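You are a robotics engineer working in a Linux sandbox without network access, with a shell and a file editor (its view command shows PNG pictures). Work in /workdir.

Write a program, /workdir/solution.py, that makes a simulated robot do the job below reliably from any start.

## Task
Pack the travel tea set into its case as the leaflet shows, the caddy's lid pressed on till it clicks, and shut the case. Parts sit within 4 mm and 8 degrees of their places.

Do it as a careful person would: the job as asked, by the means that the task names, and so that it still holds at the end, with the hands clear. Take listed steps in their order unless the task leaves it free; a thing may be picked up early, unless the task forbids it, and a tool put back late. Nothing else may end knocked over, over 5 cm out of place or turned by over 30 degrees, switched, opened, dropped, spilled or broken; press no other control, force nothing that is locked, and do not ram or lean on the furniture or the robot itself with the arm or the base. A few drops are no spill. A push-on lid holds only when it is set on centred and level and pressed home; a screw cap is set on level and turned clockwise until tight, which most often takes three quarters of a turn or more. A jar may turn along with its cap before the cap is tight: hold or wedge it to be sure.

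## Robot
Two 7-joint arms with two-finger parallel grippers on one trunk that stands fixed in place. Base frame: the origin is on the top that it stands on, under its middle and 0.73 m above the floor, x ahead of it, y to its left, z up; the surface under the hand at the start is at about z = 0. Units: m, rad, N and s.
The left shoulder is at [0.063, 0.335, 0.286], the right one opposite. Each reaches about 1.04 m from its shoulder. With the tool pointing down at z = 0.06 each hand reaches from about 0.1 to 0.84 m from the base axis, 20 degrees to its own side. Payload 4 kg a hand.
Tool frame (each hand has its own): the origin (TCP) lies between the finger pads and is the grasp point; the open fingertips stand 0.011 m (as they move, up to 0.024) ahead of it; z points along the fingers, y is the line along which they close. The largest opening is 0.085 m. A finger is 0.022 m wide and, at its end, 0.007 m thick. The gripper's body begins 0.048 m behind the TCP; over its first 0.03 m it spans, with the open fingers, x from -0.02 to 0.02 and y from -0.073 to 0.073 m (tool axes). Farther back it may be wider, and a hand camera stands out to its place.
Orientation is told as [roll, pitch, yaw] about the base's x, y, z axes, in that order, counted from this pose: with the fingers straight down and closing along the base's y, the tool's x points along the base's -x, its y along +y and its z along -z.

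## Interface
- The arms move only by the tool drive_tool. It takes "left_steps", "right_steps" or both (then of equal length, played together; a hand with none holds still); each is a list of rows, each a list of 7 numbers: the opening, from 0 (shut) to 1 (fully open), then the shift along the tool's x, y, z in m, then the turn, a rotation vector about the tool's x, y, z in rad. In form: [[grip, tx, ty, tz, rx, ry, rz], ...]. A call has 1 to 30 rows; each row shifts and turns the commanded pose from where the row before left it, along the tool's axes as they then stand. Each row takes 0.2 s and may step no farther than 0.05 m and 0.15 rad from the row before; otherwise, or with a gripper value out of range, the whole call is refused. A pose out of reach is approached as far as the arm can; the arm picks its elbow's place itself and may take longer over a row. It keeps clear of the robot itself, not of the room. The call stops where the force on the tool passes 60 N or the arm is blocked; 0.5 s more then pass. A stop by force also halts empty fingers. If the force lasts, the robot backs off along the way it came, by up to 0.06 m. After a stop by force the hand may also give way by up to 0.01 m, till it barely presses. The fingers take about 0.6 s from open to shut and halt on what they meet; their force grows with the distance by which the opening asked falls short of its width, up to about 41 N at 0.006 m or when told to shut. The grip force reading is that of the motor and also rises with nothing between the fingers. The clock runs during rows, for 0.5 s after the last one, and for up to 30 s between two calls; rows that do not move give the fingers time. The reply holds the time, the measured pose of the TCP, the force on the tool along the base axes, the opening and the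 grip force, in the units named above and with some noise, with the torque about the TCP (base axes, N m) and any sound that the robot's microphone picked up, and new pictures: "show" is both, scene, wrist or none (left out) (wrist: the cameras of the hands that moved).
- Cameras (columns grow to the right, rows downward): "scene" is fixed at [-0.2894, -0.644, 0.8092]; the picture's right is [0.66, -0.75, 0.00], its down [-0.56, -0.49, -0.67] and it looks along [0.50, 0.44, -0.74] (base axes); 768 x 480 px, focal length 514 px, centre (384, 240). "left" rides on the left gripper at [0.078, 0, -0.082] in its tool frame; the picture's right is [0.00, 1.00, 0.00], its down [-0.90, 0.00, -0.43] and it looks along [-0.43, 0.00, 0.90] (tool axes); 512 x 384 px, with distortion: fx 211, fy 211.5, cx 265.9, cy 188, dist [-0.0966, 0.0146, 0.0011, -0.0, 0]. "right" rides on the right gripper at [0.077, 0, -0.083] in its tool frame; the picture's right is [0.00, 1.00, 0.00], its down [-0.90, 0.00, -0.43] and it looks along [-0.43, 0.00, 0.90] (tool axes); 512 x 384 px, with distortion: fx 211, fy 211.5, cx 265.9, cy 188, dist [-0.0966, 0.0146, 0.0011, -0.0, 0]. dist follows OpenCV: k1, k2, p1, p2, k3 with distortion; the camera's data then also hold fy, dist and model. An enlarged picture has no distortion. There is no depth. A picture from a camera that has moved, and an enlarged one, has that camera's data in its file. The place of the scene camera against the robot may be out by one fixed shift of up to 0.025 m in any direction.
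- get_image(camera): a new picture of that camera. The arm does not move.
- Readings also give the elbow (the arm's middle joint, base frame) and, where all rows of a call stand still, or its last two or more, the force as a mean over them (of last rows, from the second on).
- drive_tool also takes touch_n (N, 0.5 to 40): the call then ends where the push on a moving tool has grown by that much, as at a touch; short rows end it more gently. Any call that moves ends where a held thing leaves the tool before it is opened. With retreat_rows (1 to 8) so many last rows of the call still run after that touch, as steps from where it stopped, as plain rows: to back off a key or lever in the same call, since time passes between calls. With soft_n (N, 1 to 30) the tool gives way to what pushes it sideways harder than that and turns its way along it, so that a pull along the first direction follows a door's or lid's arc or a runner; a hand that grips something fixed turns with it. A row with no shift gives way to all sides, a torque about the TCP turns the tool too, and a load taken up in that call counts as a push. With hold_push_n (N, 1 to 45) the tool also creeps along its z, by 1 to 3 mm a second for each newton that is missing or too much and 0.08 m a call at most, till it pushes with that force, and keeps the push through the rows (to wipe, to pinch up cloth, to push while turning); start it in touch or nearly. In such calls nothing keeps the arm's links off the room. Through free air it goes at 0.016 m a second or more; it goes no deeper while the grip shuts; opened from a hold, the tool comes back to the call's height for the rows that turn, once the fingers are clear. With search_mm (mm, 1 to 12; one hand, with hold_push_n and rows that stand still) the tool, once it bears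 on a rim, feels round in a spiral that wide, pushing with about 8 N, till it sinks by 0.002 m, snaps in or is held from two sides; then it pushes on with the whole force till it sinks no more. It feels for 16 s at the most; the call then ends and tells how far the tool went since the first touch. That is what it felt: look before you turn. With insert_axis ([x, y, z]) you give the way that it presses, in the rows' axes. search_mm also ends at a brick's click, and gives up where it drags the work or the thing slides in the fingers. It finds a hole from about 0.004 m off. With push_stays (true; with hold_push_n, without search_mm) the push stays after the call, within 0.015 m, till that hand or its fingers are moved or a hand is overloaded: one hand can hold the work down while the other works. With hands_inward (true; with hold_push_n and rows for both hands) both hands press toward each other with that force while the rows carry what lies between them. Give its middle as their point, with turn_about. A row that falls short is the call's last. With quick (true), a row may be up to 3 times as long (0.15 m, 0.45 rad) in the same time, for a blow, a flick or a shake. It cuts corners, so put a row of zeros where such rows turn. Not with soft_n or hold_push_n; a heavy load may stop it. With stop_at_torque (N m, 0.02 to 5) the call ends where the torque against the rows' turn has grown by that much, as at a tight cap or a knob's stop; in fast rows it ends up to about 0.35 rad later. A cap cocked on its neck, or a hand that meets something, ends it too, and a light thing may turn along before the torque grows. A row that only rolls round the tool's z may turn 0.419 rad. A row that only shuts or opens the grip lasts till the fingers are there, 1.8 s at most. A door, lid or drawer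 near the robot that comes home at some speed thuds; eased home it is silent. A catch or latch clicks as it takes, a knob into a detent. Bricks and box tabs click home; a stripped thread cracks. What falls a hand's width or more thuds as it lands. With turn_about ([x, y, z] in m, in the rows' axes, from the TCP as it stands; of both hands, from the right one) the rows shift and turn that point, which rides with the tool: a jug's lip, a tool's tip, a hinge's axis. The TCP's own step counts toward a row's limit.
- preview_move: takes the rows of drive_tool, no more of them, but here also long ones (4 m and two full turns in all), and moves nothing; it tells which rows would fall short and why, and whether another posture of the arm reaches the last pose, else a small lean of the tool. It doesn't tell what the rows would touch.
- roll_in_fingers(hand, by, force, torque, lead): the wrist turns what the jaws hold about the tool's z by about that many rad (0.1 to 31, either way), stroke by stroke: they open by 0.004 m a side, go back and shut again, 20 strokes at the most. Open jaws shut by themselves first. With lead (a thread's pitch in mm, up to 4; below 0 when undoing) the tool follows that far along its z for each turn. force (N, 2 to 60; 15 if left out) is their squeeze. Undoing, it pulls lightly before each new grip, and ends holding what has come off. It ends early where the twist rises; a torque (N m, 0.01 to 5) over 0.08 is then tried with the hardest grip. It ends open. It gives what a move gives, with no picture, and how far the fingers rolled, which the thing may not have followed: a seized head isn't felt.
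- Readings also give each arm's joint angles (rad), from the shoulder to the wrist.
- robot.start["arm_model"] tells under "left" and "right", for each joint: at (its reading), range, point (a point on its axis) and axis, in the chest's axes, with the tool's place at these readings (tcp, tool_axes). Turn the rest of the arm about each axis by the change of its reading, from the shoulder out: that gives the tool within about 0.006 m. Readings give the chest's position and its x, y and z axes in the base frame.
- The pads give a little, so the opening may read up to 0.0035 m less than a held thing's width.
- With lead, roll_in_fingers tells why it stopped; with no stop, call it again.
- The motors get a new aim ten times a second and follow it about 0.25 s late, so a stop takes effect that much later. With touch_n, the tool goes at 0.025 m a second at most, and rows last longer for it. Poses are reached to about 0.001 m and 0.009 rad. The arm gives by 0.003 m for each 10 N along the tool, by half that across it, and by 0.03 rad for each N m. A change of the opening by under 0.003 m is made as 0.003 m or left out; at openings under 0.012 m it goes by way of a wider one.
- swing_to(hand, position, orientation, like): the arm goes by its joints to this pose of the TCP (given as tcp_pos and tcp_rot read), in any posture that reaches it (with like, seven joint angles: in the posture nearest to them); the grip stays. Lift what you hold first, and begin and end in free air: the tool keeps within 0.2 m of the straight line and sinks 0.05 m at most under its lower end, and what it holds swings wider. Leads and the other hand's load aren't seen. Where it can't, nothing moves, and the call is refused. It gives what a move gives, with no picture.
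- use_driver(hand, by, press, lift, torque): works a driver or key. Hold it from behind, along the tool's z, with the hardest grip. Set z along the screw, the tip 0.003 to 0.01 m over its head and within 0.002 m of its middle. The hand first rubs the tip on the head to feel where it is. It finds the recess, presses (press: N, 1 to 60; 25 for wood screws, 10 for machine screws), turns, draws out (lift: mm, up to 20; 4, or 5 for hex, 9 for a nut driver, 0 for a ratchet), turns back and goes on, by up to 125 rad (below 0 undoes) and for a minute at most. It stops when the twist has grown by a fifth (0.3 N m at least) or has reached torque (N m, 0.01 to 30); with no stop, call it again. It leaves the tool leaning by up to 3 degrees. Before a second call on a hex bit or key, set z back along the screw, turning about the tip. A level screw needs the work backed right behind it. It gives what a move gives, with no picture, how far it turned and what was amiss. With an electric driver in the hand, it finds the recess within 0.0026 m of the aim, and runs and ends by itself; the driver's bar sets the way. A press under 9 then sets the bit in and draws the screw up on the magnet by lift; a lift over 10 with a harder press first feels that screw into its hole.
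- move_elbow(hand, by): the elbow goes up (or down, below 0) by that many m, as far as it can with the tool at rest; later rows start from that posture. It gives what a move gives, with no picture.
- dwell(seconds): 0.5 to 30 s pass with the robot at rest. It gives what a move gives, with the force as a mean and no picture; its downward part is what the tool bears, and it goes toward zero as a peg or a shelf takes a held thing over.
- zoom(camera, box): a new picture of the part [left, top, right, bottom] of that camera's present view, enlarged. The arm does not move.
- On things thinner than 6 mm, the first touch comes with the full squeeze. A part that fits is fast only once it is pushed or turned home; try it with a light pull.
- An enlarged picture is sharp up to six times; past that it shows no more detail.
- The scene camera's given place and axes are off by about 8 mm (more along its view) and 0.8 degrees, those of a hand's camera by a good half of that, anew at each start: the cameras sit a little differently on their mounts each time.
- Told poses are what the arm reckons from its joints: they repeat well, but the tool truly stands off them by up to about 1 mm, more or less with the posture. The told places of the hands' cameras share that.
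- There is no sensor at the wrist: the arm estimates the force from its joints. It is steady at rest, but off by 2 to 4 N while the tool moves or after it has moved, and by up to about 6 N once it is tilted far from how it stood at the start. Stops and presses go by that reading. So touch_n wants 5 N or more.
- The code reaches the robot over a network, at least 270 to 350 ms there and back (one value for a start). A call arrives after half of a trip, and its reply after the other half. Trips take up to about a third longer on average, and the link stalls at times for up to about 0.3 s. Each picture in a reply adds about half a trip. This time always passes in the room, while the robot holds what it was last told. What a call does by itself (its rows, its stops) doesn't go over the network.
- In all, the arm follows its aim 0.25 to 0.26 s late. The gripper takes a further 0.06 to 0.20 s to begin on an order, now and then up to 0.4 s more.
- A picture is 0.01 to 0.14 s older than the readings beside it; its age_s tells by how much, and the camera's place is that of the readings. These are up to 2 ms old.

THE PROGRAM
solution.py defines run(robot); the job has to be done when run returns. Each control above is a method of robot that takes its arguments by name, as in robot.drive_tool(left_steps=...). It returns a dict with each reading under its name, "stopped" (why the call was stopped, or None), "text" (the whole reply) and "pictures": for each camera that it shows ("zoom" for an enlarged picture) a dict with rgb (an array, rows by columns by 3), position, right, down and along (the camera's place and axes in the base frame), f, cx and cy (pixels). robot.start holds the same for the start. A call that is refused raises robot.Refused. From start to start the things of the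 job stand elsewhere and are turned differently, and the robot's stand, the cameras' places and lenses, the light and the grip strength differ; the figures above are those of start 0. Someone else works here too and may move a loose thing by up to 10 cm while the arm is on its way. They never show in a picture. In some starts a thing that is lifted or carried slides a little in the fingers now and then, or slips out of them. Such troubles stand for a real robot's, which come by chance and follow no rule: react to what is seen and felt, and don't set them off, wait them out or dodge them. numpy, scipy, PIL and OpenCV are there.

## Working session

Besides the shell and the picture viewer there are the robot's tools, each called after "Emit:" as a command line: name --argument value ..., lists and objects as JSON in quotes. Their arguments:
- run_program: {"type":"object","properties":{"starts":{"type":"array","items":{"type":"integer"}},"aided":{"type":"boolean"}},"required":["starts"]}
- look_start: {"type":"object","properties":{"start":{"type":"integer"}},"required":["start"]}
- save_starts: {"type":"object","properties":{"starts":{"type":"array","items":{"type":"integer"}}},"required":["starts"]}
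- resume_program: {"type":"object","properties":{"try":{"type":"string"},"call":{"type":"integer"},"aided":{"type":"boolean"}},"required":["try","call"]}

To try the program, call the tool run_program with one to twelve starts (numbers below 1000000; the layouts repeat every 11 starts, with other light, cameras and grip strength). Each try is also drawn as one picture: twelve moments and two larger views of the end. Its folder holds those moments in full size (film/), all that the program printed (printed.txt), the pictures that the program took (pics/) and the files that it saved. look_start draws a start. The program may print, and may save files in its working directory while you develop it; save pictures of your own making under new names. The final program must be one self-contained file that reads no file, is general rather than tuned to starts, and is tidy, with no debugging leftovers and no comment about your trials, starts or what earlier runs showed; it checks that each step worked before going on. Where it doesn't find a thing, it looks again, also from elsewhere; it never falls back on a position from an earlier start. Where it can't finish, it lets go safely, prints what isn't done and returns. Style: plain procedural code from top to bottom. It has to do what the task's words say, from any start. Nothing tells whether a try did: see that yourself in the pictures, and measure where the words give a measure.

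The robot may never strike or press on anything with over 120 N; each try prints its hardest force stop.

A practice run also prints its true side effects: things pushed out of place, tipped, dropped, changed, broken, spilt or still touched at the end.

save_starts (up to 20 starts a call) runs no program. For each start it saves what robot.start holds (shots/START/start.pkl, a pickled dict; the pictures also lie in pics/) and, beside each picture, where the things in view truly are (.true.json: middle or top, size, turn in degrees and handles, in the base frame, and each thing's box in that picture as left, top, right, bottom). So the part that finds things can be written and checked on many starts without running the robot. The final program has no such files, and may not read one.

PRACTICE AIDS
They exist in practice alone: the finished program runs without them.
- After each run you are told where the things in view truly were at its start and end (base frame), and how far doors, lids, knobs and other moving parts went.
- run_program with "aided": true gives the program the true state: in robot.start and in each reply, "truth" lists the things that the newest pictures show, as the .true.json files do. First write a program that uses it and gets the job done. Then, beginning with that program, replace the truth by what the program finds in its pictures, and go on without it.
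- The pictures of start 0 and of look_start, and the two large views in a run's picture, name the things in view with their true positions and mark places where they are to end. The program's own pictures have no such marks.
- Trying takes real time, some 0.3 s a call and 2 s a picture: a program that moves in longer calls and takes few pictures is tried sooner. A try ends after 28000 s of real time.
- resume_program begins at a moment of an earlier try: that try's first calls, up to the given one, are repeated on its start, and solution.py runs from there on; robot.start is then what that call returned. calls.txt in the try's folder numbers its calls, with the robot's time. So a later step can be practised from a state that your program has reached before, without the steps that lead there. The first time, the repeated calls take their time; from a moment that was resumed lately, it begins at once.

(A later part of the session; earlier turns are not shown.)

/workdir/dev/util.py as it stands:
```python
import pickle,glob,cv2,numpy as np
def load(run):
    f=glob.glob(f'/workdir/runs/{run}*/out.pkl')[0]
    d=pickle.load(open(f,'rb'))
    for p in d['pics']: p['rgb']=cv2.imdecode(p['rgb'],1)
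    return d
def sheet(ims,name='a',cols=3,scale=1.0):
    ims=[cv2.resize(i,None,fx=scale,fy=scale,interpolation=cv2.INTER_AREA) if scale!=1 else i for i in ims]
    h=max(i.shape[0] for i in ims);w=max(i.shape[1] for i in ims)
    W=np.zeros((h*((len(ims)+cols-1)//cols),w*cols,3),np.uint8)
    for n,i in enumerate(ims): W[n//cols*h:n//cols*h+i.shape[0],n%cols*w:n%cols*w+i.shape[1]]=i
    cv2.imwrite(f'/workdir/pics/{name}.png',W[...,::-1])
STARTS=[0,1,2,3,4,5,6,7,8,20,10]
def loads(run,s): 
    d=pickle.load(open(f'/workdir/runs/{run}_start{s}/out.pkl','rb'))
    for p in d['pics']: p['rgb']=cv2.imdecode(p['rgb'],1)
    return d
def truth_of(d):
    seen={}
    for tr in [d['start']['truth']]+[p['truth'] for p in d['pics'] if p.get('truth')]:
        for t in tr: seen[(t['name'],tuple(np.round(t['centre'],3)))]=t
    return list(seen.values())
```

```bash
cd /workdir; cat dev/cal0.py; cat dev/geo.py; cat dev/cal2.py
```

```text
from util import *
from base import turn,pose,Rot
from scipy.optimize import least_squares
from scipy.ndimage import map_coordinates,gaussian_filter1d
def camT(p): return pose(np.c_[p['right'],p['down'],p['along']],p['position'])
def dT(v): return pose(turn(v[3:]),v[:3])
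def proj(p,C,P):
    d=(P-C[:3,3])@C[:3,:3];return d[:,:2]/d[:,2:]*p['f']+[p['cx'],p['cy']]
lay0=np.array([-0.074,0.03,0.030,0.024,0.03,0.026,0.092,0.03,0.023,-0.09,-0.038,0.021,-0.014,-0.038,0.021,0.072,-0.038,0.047,0.014,0.028])
A=np.linspace(0,2*np.pi,48,endpoint=False)
def model(l):
    P=[];N=[]
    for i in range(5):
        a=A[3:-2] if i==0 else A
        n=np.c_[np.cos(a),np.sin(a)];P.append(l[3*i:3*i+2]+l[3*i+2]*n);N.append(n)
    s=np.linspace(-0.9,0.9,20);t=np.linspace(-0.7,0.7,6)
    for g in(1,-1):
        P.append(np.c_[l[15]+l[17]*s,0*s+l[16]+g*l[18]]);N.append(np.c_[0*s,0*s+g])
        P.append(np.c_[0*t+l[15]+g*l[17],l[16]+l[18]*t]);N.append(np.c_[0*t+g,0*t])
    P=np.vstack(P);N=np.vstack(N);return np.c_[P,0*P[:,0]+l[19]],np.c_[N,0*N[:,0]]
def caseT(c): return pose(turn([0,0,c[2]]),[c[0],c[1],0])
def ap(T,P): return P@T[:3,:3].T+T[:3,3]
def match(p,C,P,N,w):
    u=proj(p,C,P);t=proj(p,C,P+1e-4*np.cross([0,0,1],N))-u;n=np.c_[t[:,1],-t[:,0]];n/=np.linalg.norm(n,axis=1)[:,None]
    n*=np.sign(((proj(p,C,P+1e-4*N)-u)*n).sum(1))[:,None]
    s=np.arange(-w-2,w+2.1,0.5);X=u[:,None]+n[:,None]*s[:,None]
    g=map_coordinates(p['g'],[X[...,1],X[...,0]],order=1,cval=np.nan);d=gaussian_filter1d(g,1.5,axis=1,order=1)
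    ok=np.isfinite(d).all(1);d=np.nan_to_num(d);k=np.argmax(d[:,4:-4],1)+4;i=np.arange(len(k))
    a,b,c=d[i,k-1],d[i,k],d[i,k+1];o=s[k]+0.5*np.clip(0.5*(a-c)/(a-2*b+c-1e-9),-1,1)
    ok&=b>0.35*np.median(b[ok])
    return u+n*o[:,None]+0.5*0,n,ok
def solve(d,lay,free):
    pics=[p for p in d['pics'] if p['tag']=='cal']
    for p in pics: p['g']=p['rgb'][...,:2].astype(float).mean(2)
    c=[t for t in d['start']['truth'] if t['name']=='travel tea case'][0]
    x=np.r_[c['centre'][:2],np.radians(c['yaw']),np.zeros(12),np.zeros(20)]
    # per picture free pose first
    def cams(x): return [camT(p)@dT(x[3:9] if p['hand']=='left' else x[9:15]) for p in pics]
    for w in (16,10,5,3,2):
        P,N=model(lay+x[15:]);T=caseT(x)
        M=[match(p,C,ap(T,P),N@T[:3,:3].T,w) for p,C in zip(pics,cams(x))]
        def res(x,split=False):
            P=ap(caseT(x),model(lay+x[15:])[0])
            r=[((proj(p,C,P)-m[0])*m[1]).sum(1)[m[2]] for p,C,m in zip(pics,cams(x),M)]
            if split: return r
            return np.concatenate(r+[x[3:15]/np.tile([.003]*3+[.005]*3,2)*0.3,x[15:]/(0.002 if free and w<12 else 1e-6)*0.3])
        x=least_squares(res,x,loss='soft_l1',f_scale=w/5,x_scale=1e-3,max_nfev=8).x
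    return x,[np.median(np.abs(r))*1.48 for r in res(x,True)],pics,cams(x),M
if __name__=='__main__':
    np.set_printoptions(precision=2,suppress=True,linewidth=170)
    Ls=[]
    for s in STARTS:
        d=loads('008',s);x,r,*_=solve(d,lay0,True);Ls.append(lay0+x[15:])
        print(s,x[:2]*1e3,round(np.degrees(x[2]),1),x[3:15]*1e3,np.array(r),round(Ls[-1][19]*1e3,1))
    print(np.median(Ls,0)*1e3);print(np.std(Ls,0)*1e3)
from cal0 import *
import json
rec=pickle.load(open('cal.pkl','rb'))
def handeye(s,h):
    R=[r for r in rec[s] if r[0]==h]
    if not R: return np.eye(4),None
    T0=R[0][1]@R[0][2]
    def res(x):
        T=caseT(x[:3]);o=[]
        for r in R:
            E=np.linalg.inv(T)@r[1]@dT(x[3:9])@r[2]
            o.append(np.r_[E[:3,3]/1.5e-4,Rot.from_matrix(E[:3,:3]).as_rotvec()/1.5e-3])
        return np.r_[np.ravel(o),x[3:6]/3e-3,x[6:]/5e-3]
    x=least_squares(res,np.r_[T0[:2,3],np.arctan2(T0[1,0],T0[0,0]),np.zeros(6)],x_scale=1e-3).x
    return dT(x[3:]),caseT(x[:3])
def rect(p,C,O,ex,ey,xr,yr,s,step):
    X,Y=np.meshgrid(np.arange(xr[0],xr[1],1/s),np.arange(yr[1],yr[0],-1/s));P=O+X[...,None]*ex/1e3+Y[...,None]*ey/1e3
    u=proj(p,C,P.reshape(-1,3)).reshape(X.shape+(2,)).astype(np.float32)
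    im=cv2.remap(p['rgb'],u[...,0],u[...,1],cv2.INTER_CUBIC);im=(255*(im/255.)**0.65).astype(np.uint8)
    for x in range(int(np.ceil(xr[0]/step))*step,xr[1],step):
        for z in range(int(np.ceil(yr[0]/step))*step,yr[1],step):
            cv2.circle(im,(int((x-xr[0])*s),int((yr[1]-z)*s)),1,(255,0,0),-1)
        if x%(2*step)==0: cv2.putText(im,str(x),(int((x-xr[0])*s)-8,12),0,0.4,(0,255,0),1)
    for z in range(int(np.ceil(yr[0]/step))*step,yr[1],step):
        if z%(2*step)==0: cv2.putText(im,str(z),(0,int((yr[1]-z)*s)+4),0,0.4,(0,255,0),1)
    return im
if __name__=='__main__':
    d=loads('008',5);ims=[]
    X,T=handeye(5,'left');lf=[t for t in truth_of(d) if 'leaflet' in t['name']][0]
    L=caseT([*lf['centre'][:2],np.radians(lf['yaw'])]);a=np.radians(27)
    for p in [p for p in d['pics'] if p['tag']=='survey'][:2]:
        ims.append(rect(p,camT(p)@X,ap(L,np.array([[0,-0.0965,0]]))[0],L[:3,0],L[:3,:3]@[0,np.sin(a),np.cos(a)],(-240,240),(-40,230),1.55,20))
    d=loads('008',20);X,T=handeye(20,'right');ps=[p for p in d['pics'] if p['tag']=='cal' and p['hand']=='right']
    for p in ps[2],ps[1]:
        ims.append(rect(p,camT(p)@X,T[:3,3]+[0,0,0.028],T[:3,0],T[:3,1],(-145,145),(-90,95),2.55,10))
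    sheet(ims,cols=2)
    # pocket depth: score of floor ring
    lay=[(-72.3,26.4,29.9),(25.9,28.5,25.9),(94,28.5,22.9),(-90.3,-41.7,21.5),(-14.2,-41.7,21.5)]
    zs=np.arange(0,24,0.5);S=np.zeros((6,len(zs)))
    for s in (1,2,5,6,7,20):
        d=loads('008',s)
        for h in('left','right'):
            X,T=handeye(s,h)
            for p in d['pics']:
                if p['tag']!='cal' or p['hand']!=h: continue
                C=camT(p)@X;g=np.log(cv2.GaussianBlur(p['rgb'][...,:2].mean(2),(0,0),0.7)+10);e=ap(np.linalg.inv(T),C[None,:3,3])[0]*1e3
                for i in range(6):
                    if i<5:
                        x,y,r=lay[i];v=np.array([x,y])-e[:2]
                        if np.linalg.norm(v)<70: continue
                        a=np.arctan2(v[1],v[0])+np.linspace(-.6,.6,20);xy=np.c_[x+r*np.cos(a),y+r*np.sin(a)]
                    else:
                        if abs(e[1]+41.7)<70: continue
                        xy=np.c_[np.linspace(40,100,20),np.zeros(20)-41.7-13.9*np.sign(e[1]+41.7)]
                    pr=[map_coordinates(g,proj(p,C,ap(T,np.c_[xy,0*xy[:,0]+z]/1e3)).T[::-1],order=1,mode='nearest').mean() for z in zs]
                    S[i]+=np.abs(np.gradient(pr))
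    for i in range(6): print(i,zs[np.argmax(S[i,:40])],np.round(S[i,:42:2],2))
from cal0 import *
np.set_printoptions(precision=2,suppress=True,linewidth=200)
out=pickle.load(open('cal.pkl','rb'))
for s,rec in out.items():
    for h in('left','right'):
        R=[r for r in rec if r[0]==h]
        if len(R)<3: continue
        T0=R[0][1]@R[0][2]
        def res(x):
            T=caseT(x[:3]);T[2,3]=x[9];o=[]
            for r in R:
                E=np.linalg.inv(T)@r[1]@dT(x[3:9])@r[2]
                o.append(np.r_[E[:3,3]*1e3,Rot.from_matrix(E[:3,:3]).as_rotvec()*1e3*0.3])
            return np.r_[np.ravel(o),x[9]*1e5]
        x=least_squares(res,np.r_[T0[:2,3],np.arctan2(T0[1,0],T0[0,0]),np.zeros(7)],x_scale=1e-3).x
        r=res(x)[:-1].reshape(-1,6);r[:,3:]/=0.3
        print(s,h,len(R),x[:2]*1e3,round(np.degrees(x[2]),2),x[3:9]*1e3,'rms',np.sqrt((r**2).mean(0)))
```

View /workdir/start0/pics/000_scene.png

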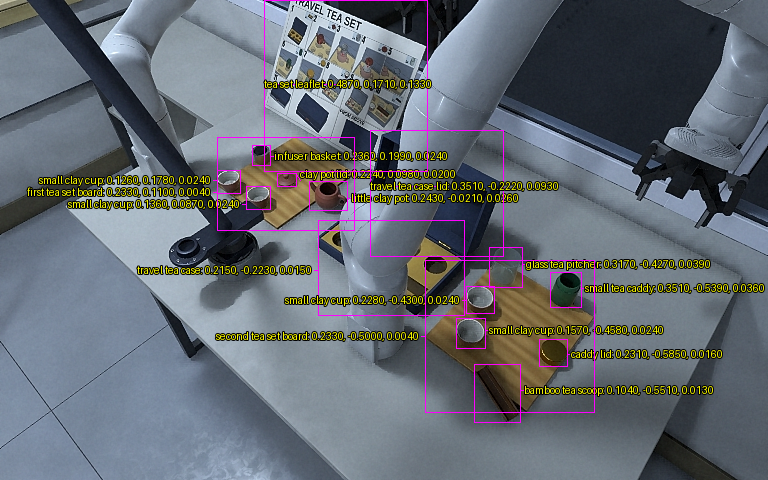

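```bash
cd /workdir/dev; python -c "
import json,numpy as np
L=json.load(open('layouts.json'))
print(type(L), list(L.keys()) if isinstance(L,dict) else len(L))
k=list(L.keys())[0]
print(L[k].keys() if isinstance(L[k],dict) else L[k][:2])
for k,v in L.items():
    tr=v['truth'] if isinstance(v,dict) else v
    print(k,'; '.join('%s %d,%d,%d y%d%s'%(t['name'].replace('small ','').replace('clay ','').replace('tea ','').replace('travel ','').replace('set ','').replace('little ','').replace('bamboo ','').replace('glass ','').replace(' basket',''),*(np.array(t['centre'])*1e3),t['yaw'],(' t%d'%t['tilt'] if t.get('tilt',0)>2 else '')) for t in tr))
"
python -c "
from util import *
ims=[]
for s in (0,1,8):
    d=loads('008',s)
    ims+=[p['rgb'] for p in d['pics'] if p['tag']=='survey']
sheet(ims,cols=4,scale=0.9)
"
```

```text
<class 'dict'> ['0', '1', '2', '3', '4', '5', '6', '7', '8', '9', '10']
dict_keys(['things', 'start'])Traceback (most recent call last):
  File "<string>", line 8, in <module>
    tr=v['truth'] if isinstance(v,dict) else v
       ~^^^^^^^^^
KeyError: 'truth'
```

View /workdir/pics/a.png

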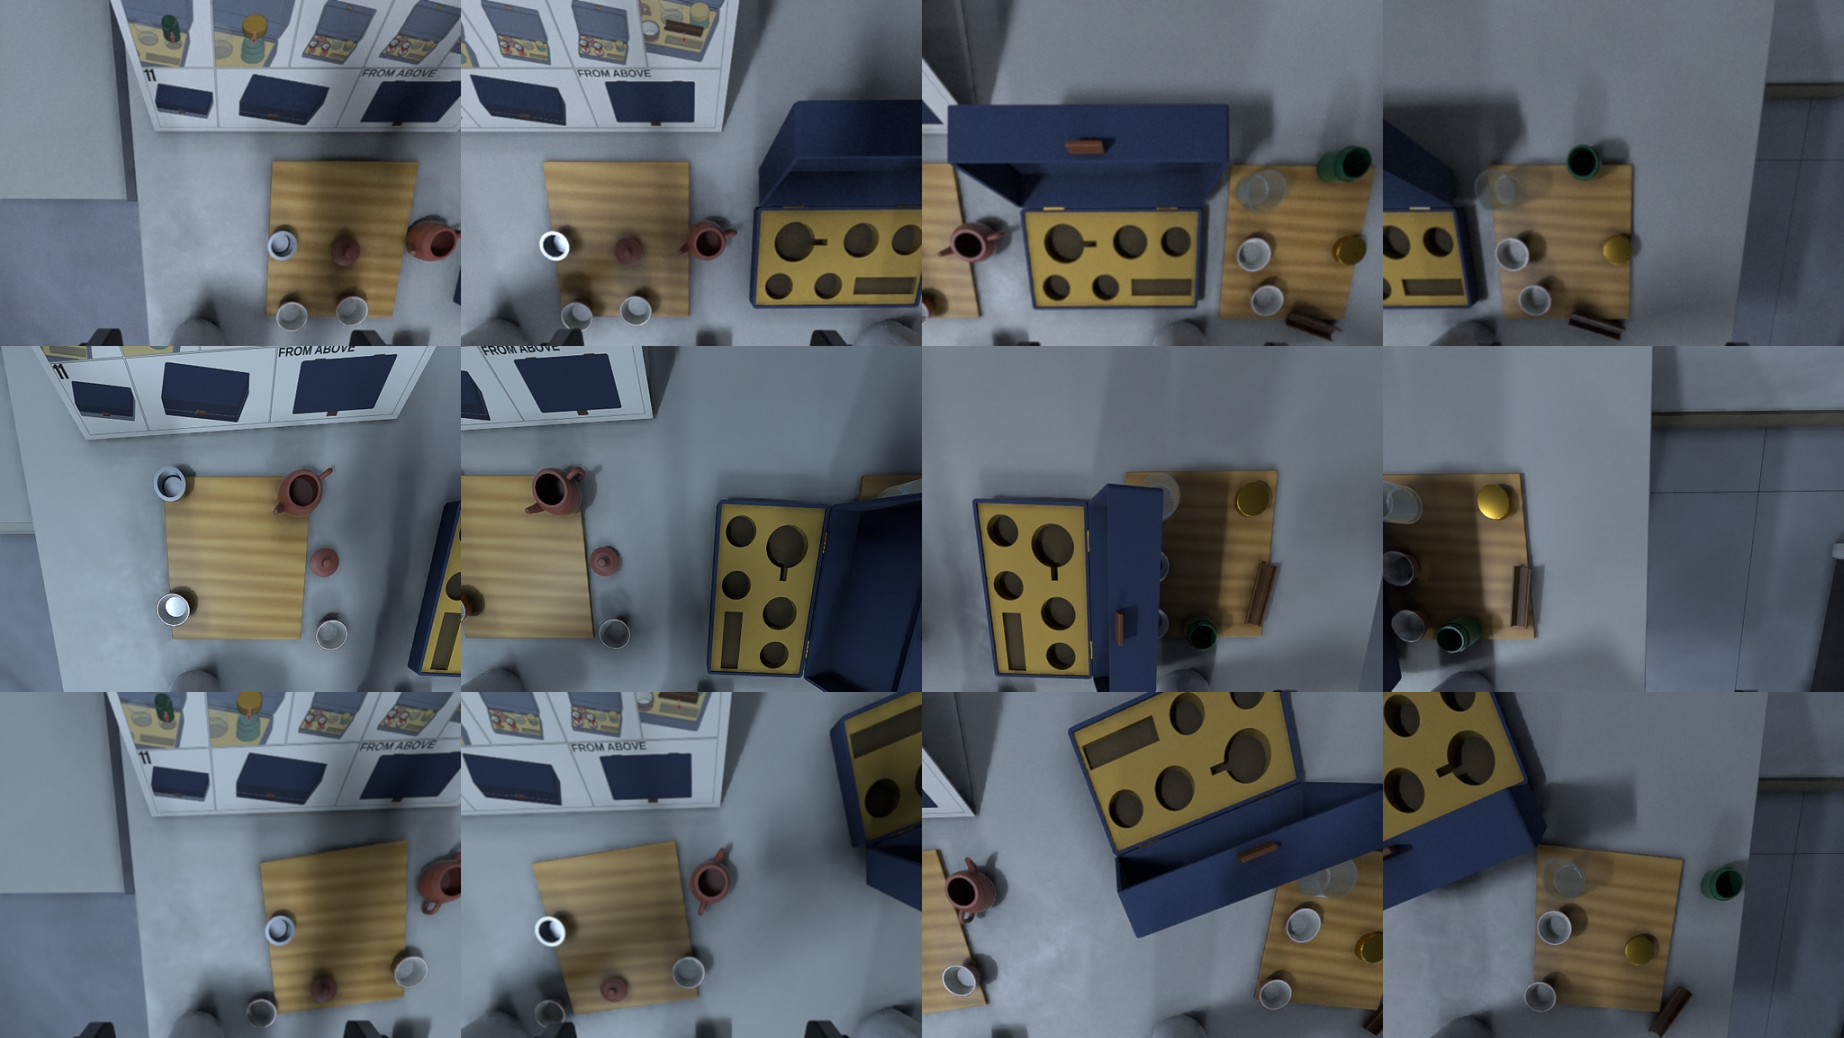

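```bash
cd /workdir/dev; python -c "
import json,numpy as np
L=json.load(open('layouts.json'))
for k,v in L.items():
    tr=v['things']
    print(k,'; '.join('%s %d,%d,%d y%d%s'%(t['name'].replace('small ','').replace('clay ','').replace('tea ','').replace('travel ','').replace('set ','').replace('little ','').replace('bamboo ','').replace('glass ','').replace(' basket',''),*(np.array(t['centre'])*1e3),t['yaw'],(' t%d'%t['tilt'] if t.get('tilt',0)>2 else '')) for t in tr))
print(L['0']['things'][:3])
print(json.dumps(L['0']['start']['arm_model']))
print(json.dumps(L['3']['start']['arm_model']['left']))
print([ (L[k]['start']['chest position']) for k in L])
"
python -c "
from util import *
ims=[]
for s in (0,1,5):
    d=loads('008',s)
    ims+=[p['rgb'] for p in d['pics'] if p['tag'].startswith('part')]
sheet(ims,cols=8,scale=0.45)
"
```

```text
Traceback (most recent call last):
  File "<string>", line 6, in <module>
    print(k,'; '.join('%s %d,%d,%d y%d%s'%(t['name'].replace('small ','').replace('clay ','').replace('tea ','').replace('travel ','').replace('set ','').replace('little ','').replace('bamboo ','').replace('glass ','').replace(' basket',''),*(np.array(t['centre'])*1e3),t['yaw'],(' t%d'%t['tilt'] if t.get('tilt',0)>2 else '')) for t in tr))
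            ~~~~~~~~~^^^^^^^^^^^^^^^^^^^^^^^^^^^^^^^^^^^^^^^^^^^^^^^^^^^^^^^^^^^^^^^^^^^^^^^^^^^^^^^^^^^^^^^^^^^^^^^^^^^^^^^^^^^^^^^^^^^^^^^^^^^^^^^^^^^^^^^^^^^^^^^^^^^^^^^^^^^^^^^^^^^^^^^^^^^^^^^^^^^^^^^^^^^^^^^^^^^^^^^^^^^^^^^^^^^^^^^^^^^^^^^^^^^^^^^^^^^^^^^^^^^^^^^^^^^^^^^^^^^^^^^^^^^^^^^^^^^^^^^^^^^^^^^^^^^^^^^^^^^^^^^^^^^^^^^^^^^^^^^
  File "<string>", line 6, in <genexpr>
    print(k,'; '.join('%s %d,%d,%d y%d%s'%(t['name'].replace('small ','').replace('clay ','').replace('tea ','').replace('travel ','').replace('set ','').replace('little ','').replace('bamboo ','').replace('glass ','').replace(' basket',''),*(np.array(t['centre'])*1e3),t['yaw'],(' t%d'%t['tilt'] if t.get('tilt',0)>2 else '')) for t in tr))
                                                                                                                                                                                                                                                                              ~^^^^^^^
KeyError: 'yaw'
```

View /workdir/pics/a.png

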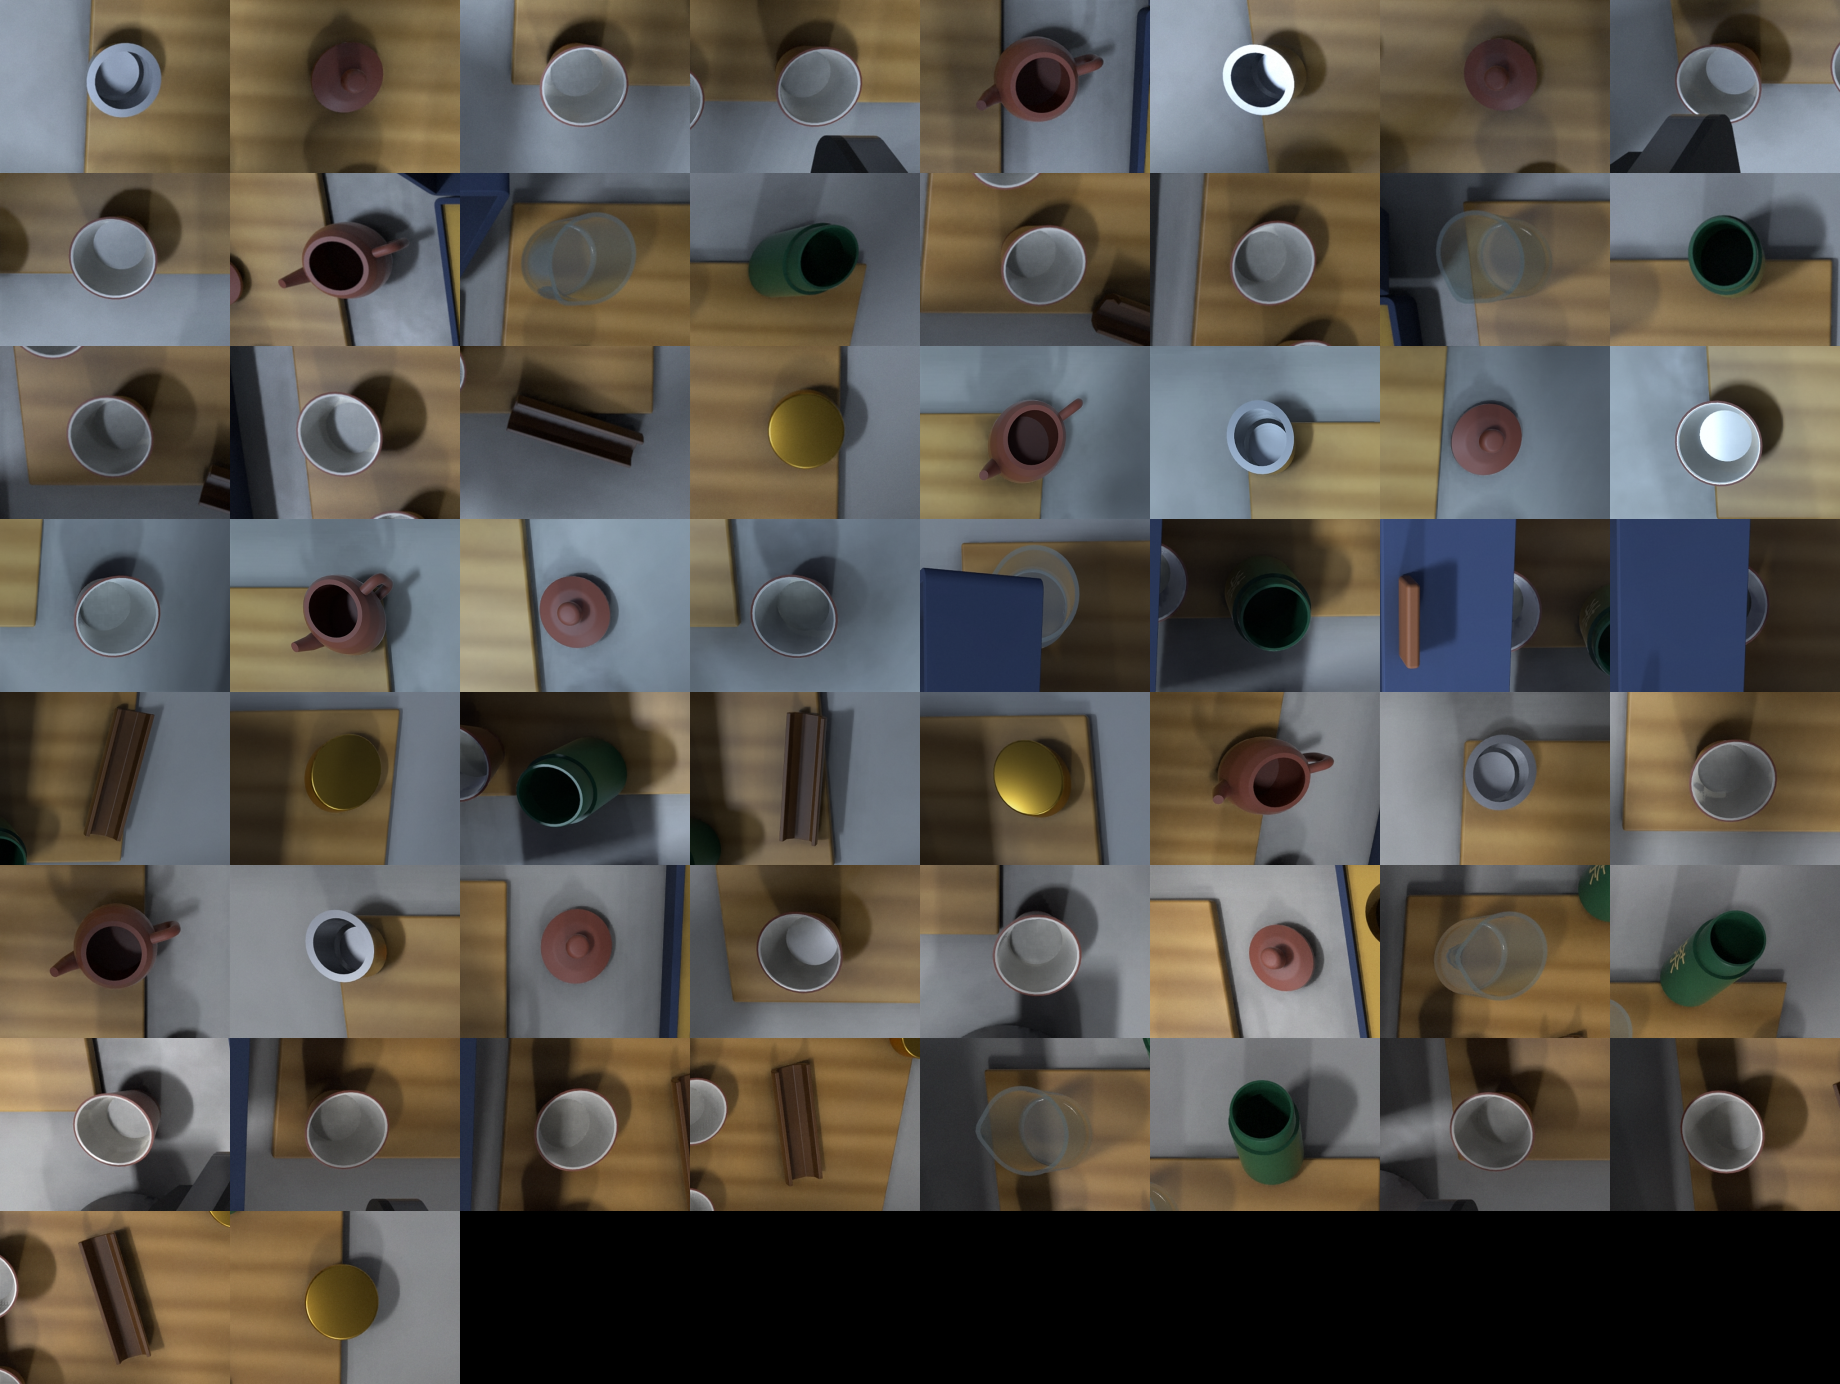

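```bash
cd /workdir/dev; python -c "
import json,numpy as np
L=json.load(open('layouts.json'))
for k,v in L.items():
    tr=v['things']
    print(k,'; '.join('%s %d,%d,%d%s%s'%(t['name'].replace('small ','').replace('clay ','').replace('tea ','').replace('travel ','').replace('set ','').replace('little ','').replace('bamboo ','').replace('glass ','').replace(' basket',''),*(np.array(t['centre'])*1e3),' y%d'%t['yaw'] if 'yaw' in t and ('case' in t['name'] or 'pitcher' in t['name'] or 'scoop' in t['name'] or t['name'].endswith('pot') or 'leaf' in t['name']) else '',(' t%d'%t['tilt'] if t.get('tilt',0)>2 else '')) for t in tr if 'case lid' not in t['name']))
print(L['0']['things'][:3])
print(json.dumps(L['0']['start']['arm_model']))
print([ (L[k]['start']['chest position']) for k in L])
"

```

```text
0 case 215,-223,15 y-89; pot 243,-21,26 y-72 t9; infuser 236,199,24; pot lid 224,98,20; pitcher 317,-427,39 y-33; caddy 351,-539,36; cup 126,178,24; cup 136,87,24; cup 157,-458,24; cup 228,-430,24; scoop 104,-551,13 y69 t15; caddy lid 231,-585,16; leaflet 487,171,133 y-90; second board 233,-500,4; first board 233,110,4
1 case 236,-112,15 y177; pot 378,175,32 y-54; infuser 388,349,24; pot lid 285,128,12; pitcher 363,-290,39 y-90; caddy 181,-351,36; cup 219,354,24; cup 177,114,16; scoop 231,-442,16 y-9; caddy lid 364,-419,16; leaflet 557,262,133 y-87; second board 283,-350,4; first board 283,260,4; cup 195,-280,24; cup 278,-280,24
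2 case 309,-123,15 y-163; pot 381,195,32 y-18; infuser 407,301,24; pot lid 276,191,20; pitcher 413,-340,39 y-90; caddy 400,-418,36; cup 291,305,24; cup 233,87,20 t18; cup 245,-330,24; cup 334,-306,24; scoop 201,-425,13 y-110 t14; caddy lid 327,-492,16; leaflet 613,278,133 y-87; first board 337,211,4; second board 333,-400,4
3 case 263,-236,15 y-88; pot 169,93,32 y-175; infuser 363,227,20 t22; pot lid 281,-37,12; pitcher 195,-410,39 y88; caddy 394,-531,36; cup 257,213,24; cup 375,-37,16; cup 195,-489,24; cup 280,-469,24; scoop 287,-614,14 y96 t8; caddy lid 155,-578,14 t16; leaflet 551,41,133 y-87; second board 283,-500,4; first board 283,110,4
4 case 291,-235,15 y-87; pot 423,125,32 y-104; infuser 460,217,24; pot lid 248,14,20; pitcher 428,-417,39 y162; caddy 397,-619,33 t19; cup 246,142,24; cup 341,-36,16; cup 245,-430,24; cup 314,-449,24; scoop 214,-596,16 y-71; caddy lid 289,-574,16; first board 352,114,4; second board 333,-500,4; leaflet 605,176,133 y-87
5 case 253,-170,15 y-179; pot 214,24,32 y-71; infuser 332,197,24; pot lid 316,-37,12; pitcher 313,-440,39 y-90; caddy 365,-530,33 t21; cup 158,157,24; cup 111,-17,16; cup 228,-430,24; scoop 213,-518,16 y15; caddy lid 286,-604,16; leaflet 491,97,133 y-92; first board 233,110,4; second board 233,-500,4; cup 145,-430,24
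6 case 277,-190,15 y172; pot 271,181,32 y91; infuser 415,262,20 t22; pot lid 281,11,12; pitcher 363,-390,39 y-90; caddy 281,-465,36; cup 333,277,21 t22; cup 198,86,24; cup 278,-380,24; scoop 174,-460,16 y-163; caddy lid 278,-536,16; leaflet 545,182,133 y-90; second board 283,-450,4; first board 283,160,4; cup 199,-359,24
7 case 320,-122,15 y-168; pot 409,140,32 y90; infuser 449,310,24; pot lid 328,220,20; pitcher 418,-358,39 y-23; caddy 343,-422,36; cup 372,324,21 t29; cup 235,199,24; cup 245,-330,24; cup 330,-349,24; scoop 271,-496,16 y88; caddy lid 340,-503,16; leaflet 616,193,133 y-87; first board 333,210,4; second board 333,-400,4
8 case 471,-329,15 y110; pot 308,-28,24 y161; pot lid 148,124,20; pitcher 324,-519,39 y-146; caddy 318,-737,28; cup 182,4,24; cup 155,-472,24; cup 260,-500,24; caddy lid 222,-624,16; leaflet 500,171,133 y-89; second board 245,-569,4; infuser 244,200,24; cup 113,224,16; first board 234,108,4; scoop 116,-678,8 y148
9 case 282,-137,15 y-92; pot 409,235,32 y174; infuser 461,329,21 t27; pot lid 217,67,12; pitcher 422,-341,39 y-86; caddy 433,-491,36; cup 271,328,21 t25; cup 249,225,24; cup 254,-343,24; cup 349,-357,24; scoop 266,-490,16 y-93; caddy lid 354,-468,16; leaflet 625,256,133 y-92; first board 337,214,4; second board 346,-407,4
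10 case 282,-237,15 y-82; pot 277,-32,24 y96; infuser 436,156,24; pot lid 416,4,20; pitcher 413,-440,39 y-90; caddy 310,-595,36; cup 241,68,24; cup 232,-466,24; cup 328,-430,24; scoop 205,-583,14 y53 t11; caddy lid 431,-573,16; leaflet 610,130,133 y-90; second board 333,-500,4; first board 341,107,4; cup 267,145,24
[{'name': 'travel tea case', 'centre': [0.215, -0.223, 0.015], 'size': [0.26, 0.154, 0.03], 'yaw': -89.0, 'tilt': 0, 'foot_top_z': [0.0, 0.03]}, {'name': 'little clay pot', 'centre': [0.243, -0.021, 0.026], 'size': [0.094, 0.058, 0.047], 'yaw': -72.0, 'tilt': 9, 'foot_top_z': [-0.006, 0.058]}, {'name': 'infuser basket', 'centre': [0.236, 0.199, 0.024], 'size': [0.042, 0.042, 0.032], 'yaw': 61.0, 'tilt': 0, 'foot_top_z': [0.008, 0.04]}]
{"left": {"at": [0.56915, 0.76742, -0.19967, 0.78749, 0.13806, 1.59645, 2.43177], "range": [[-3.05433, 3.05433], [-2.19911, 2.19911], [-3.05433, 3.05433], [0.03491, 2.53073], [-3.05433, 3.05433], [-2.04204, 2.04204], [-3.05433, 3.05433]], "point": [[0.06, 0.33, -0.1283], [0.0629, 0.3345, 0.0], [0.1894, 0.2612, 0.1514], [0.3083, 0.1777, 0.3037], [0.4622, 0.0371, 0.3099], [0.5423, -0.0321, 0.3127], [0.5422, -0.0322, 0.1452]], "axis": [[0.0, 0.0, -1.0], [0.5389, 0.8424, 0.0], [0.5849, -0.3741, 0.7197], [0.6484, 0.7488, -0.1377], [0.758, -0.6517, 0.0256], [0.6519, 0.7583, 0.0], [0.0, -0.0001, -1.0]], "slides": [false, false, false, false, false, false, false], "tcp": [0.5422, -0.0322, 0.0032], "tool_axes": [[-1.0, 0.0003, 0.0], [0.0003, 1.0, -0.0001], [0.0, -0.0001, -1.0]]}, "right": {"at": [-0.47805, 0.43092, 0.27786, 1.51791, -0.122, 1.20829, -2.36667], "range": [[-3.05433, 3.05433], [-2.19911, 2.19911], [-3.05433, 3.05433], [0.03491, 2.53073], [-3.05433, 3.05433], [-2.04204, 2.04204], [-3.05433, 3.05433]], "point": [[0.06, -0.33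, -0.1283], [0.0575, -0.3348, 0.0], [0.1326, -0.3809, 0.1912], [0.2149, -0.4166, 0.3816], [0.3584, -0.5483, 0.3073], [0.4294, -0.6176, 0.2699], [0.4296, -0.6177, 0.1024]], "axis": [[0.0, 0.0, 1.0], [0.46, 0.8879, 0.0], [-0.3709, 0.1922, -0.9086], [0.6636, 0.7392, -0.1146], [-0.6683, 0.6547, 0.3531], [0.6996, 0.7145, -0.0007], [-0.0007, 0.0016, 1.0]], "slides": [false, false, false, false, false, false, false], "tcp": [0.4297, -0.6179, -0.0396], "tool_axes": [[-1.0, -0.0002, -0.0007], [-0.0002, 1.0, -0.0016], [0.0007, -0.0016, -1.0]]}}
[[-0.0001, -0.0, 0.2858], [0.0001, -0.0001, 0.2857], [0.0001, 0.0002, 0.2857], [0.0002, 0.0, 0.2858], [0.0, -0.0, 0.2859], [0.0001, 0.0001, 0.2857], [0.0001, 0.0001, 0.2859], [0.0, 0.0, 0.2858], [0.0001, -0.0001, 0.2858], [-0.0001, 0.0, 0.2857], [0.0, 0.0, 0.2858]]
```

```bash
cd /workdir/dev; ls ../runs/008_start1 ../runs/008_start1/film | head -40; python -c "
from util import *
ims=[]
import json
for s in (1,5,8):
    ims.append(cv2.imread(f'/workdir/shots/{s}/pics/000_scene.png')[...,::-1])
    print(json.load(open(f'/workdir/shots/{s}/pics/000_scene.json')))
f=sorted(glob.glob('/workdir/runs/008_start1/film/*'))
ims.append(cv2.imread(f[-1])[...,::-1])
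sheet(ims,cols=2)
"
```

```text
../runs/008_start1:
calls.txt
film
film.png
out.pkl
pics
printed.txt
solution.py

../runs/008_start1/film:
00_0s.png
01_17s.png
02_24s.png
03_49s.png
04_62s.png
05_75s.png
06_96s.png
07_103s.png
08_120s.png
09_156s.png
10_167s.png
11_181s.png
{'position': [-0.2171, -0.4943, 0.8635], 'right': [0.6576, -0.7533, 0.0], 'down': [-0.5736, -0.5007, -0.6483], 'along': [0.4884, 0.4264, -0.7613], 'f': 565.0, 'cx': 384.0, 'cy': 240.0, 'age_s': 0.027}
{'position': [-0.4074, 0.6971, 1.487], 'right': [-0.7436, -0.6686, 0.0], 'down': [-0.5219, 0.5804, -0.6251], 'along': [0.4179, -0.4648, -0.7806], 'f': 659.4, 'cx': 384.0, 'cy': 240.0, 'age_s': 0.098}
{'position': [-0.0252, 0.4718, 0.8583], 'right': [-0.8857, -0.4643, 0.0], 'down': [-0.3529, 0.6731, -0.6499], 'along': [0.3018, -0.5756, -0.76], 'f': 444.0, 'cx': 384.0, 'cy': 240.0, 'age_s': 0.019}
```

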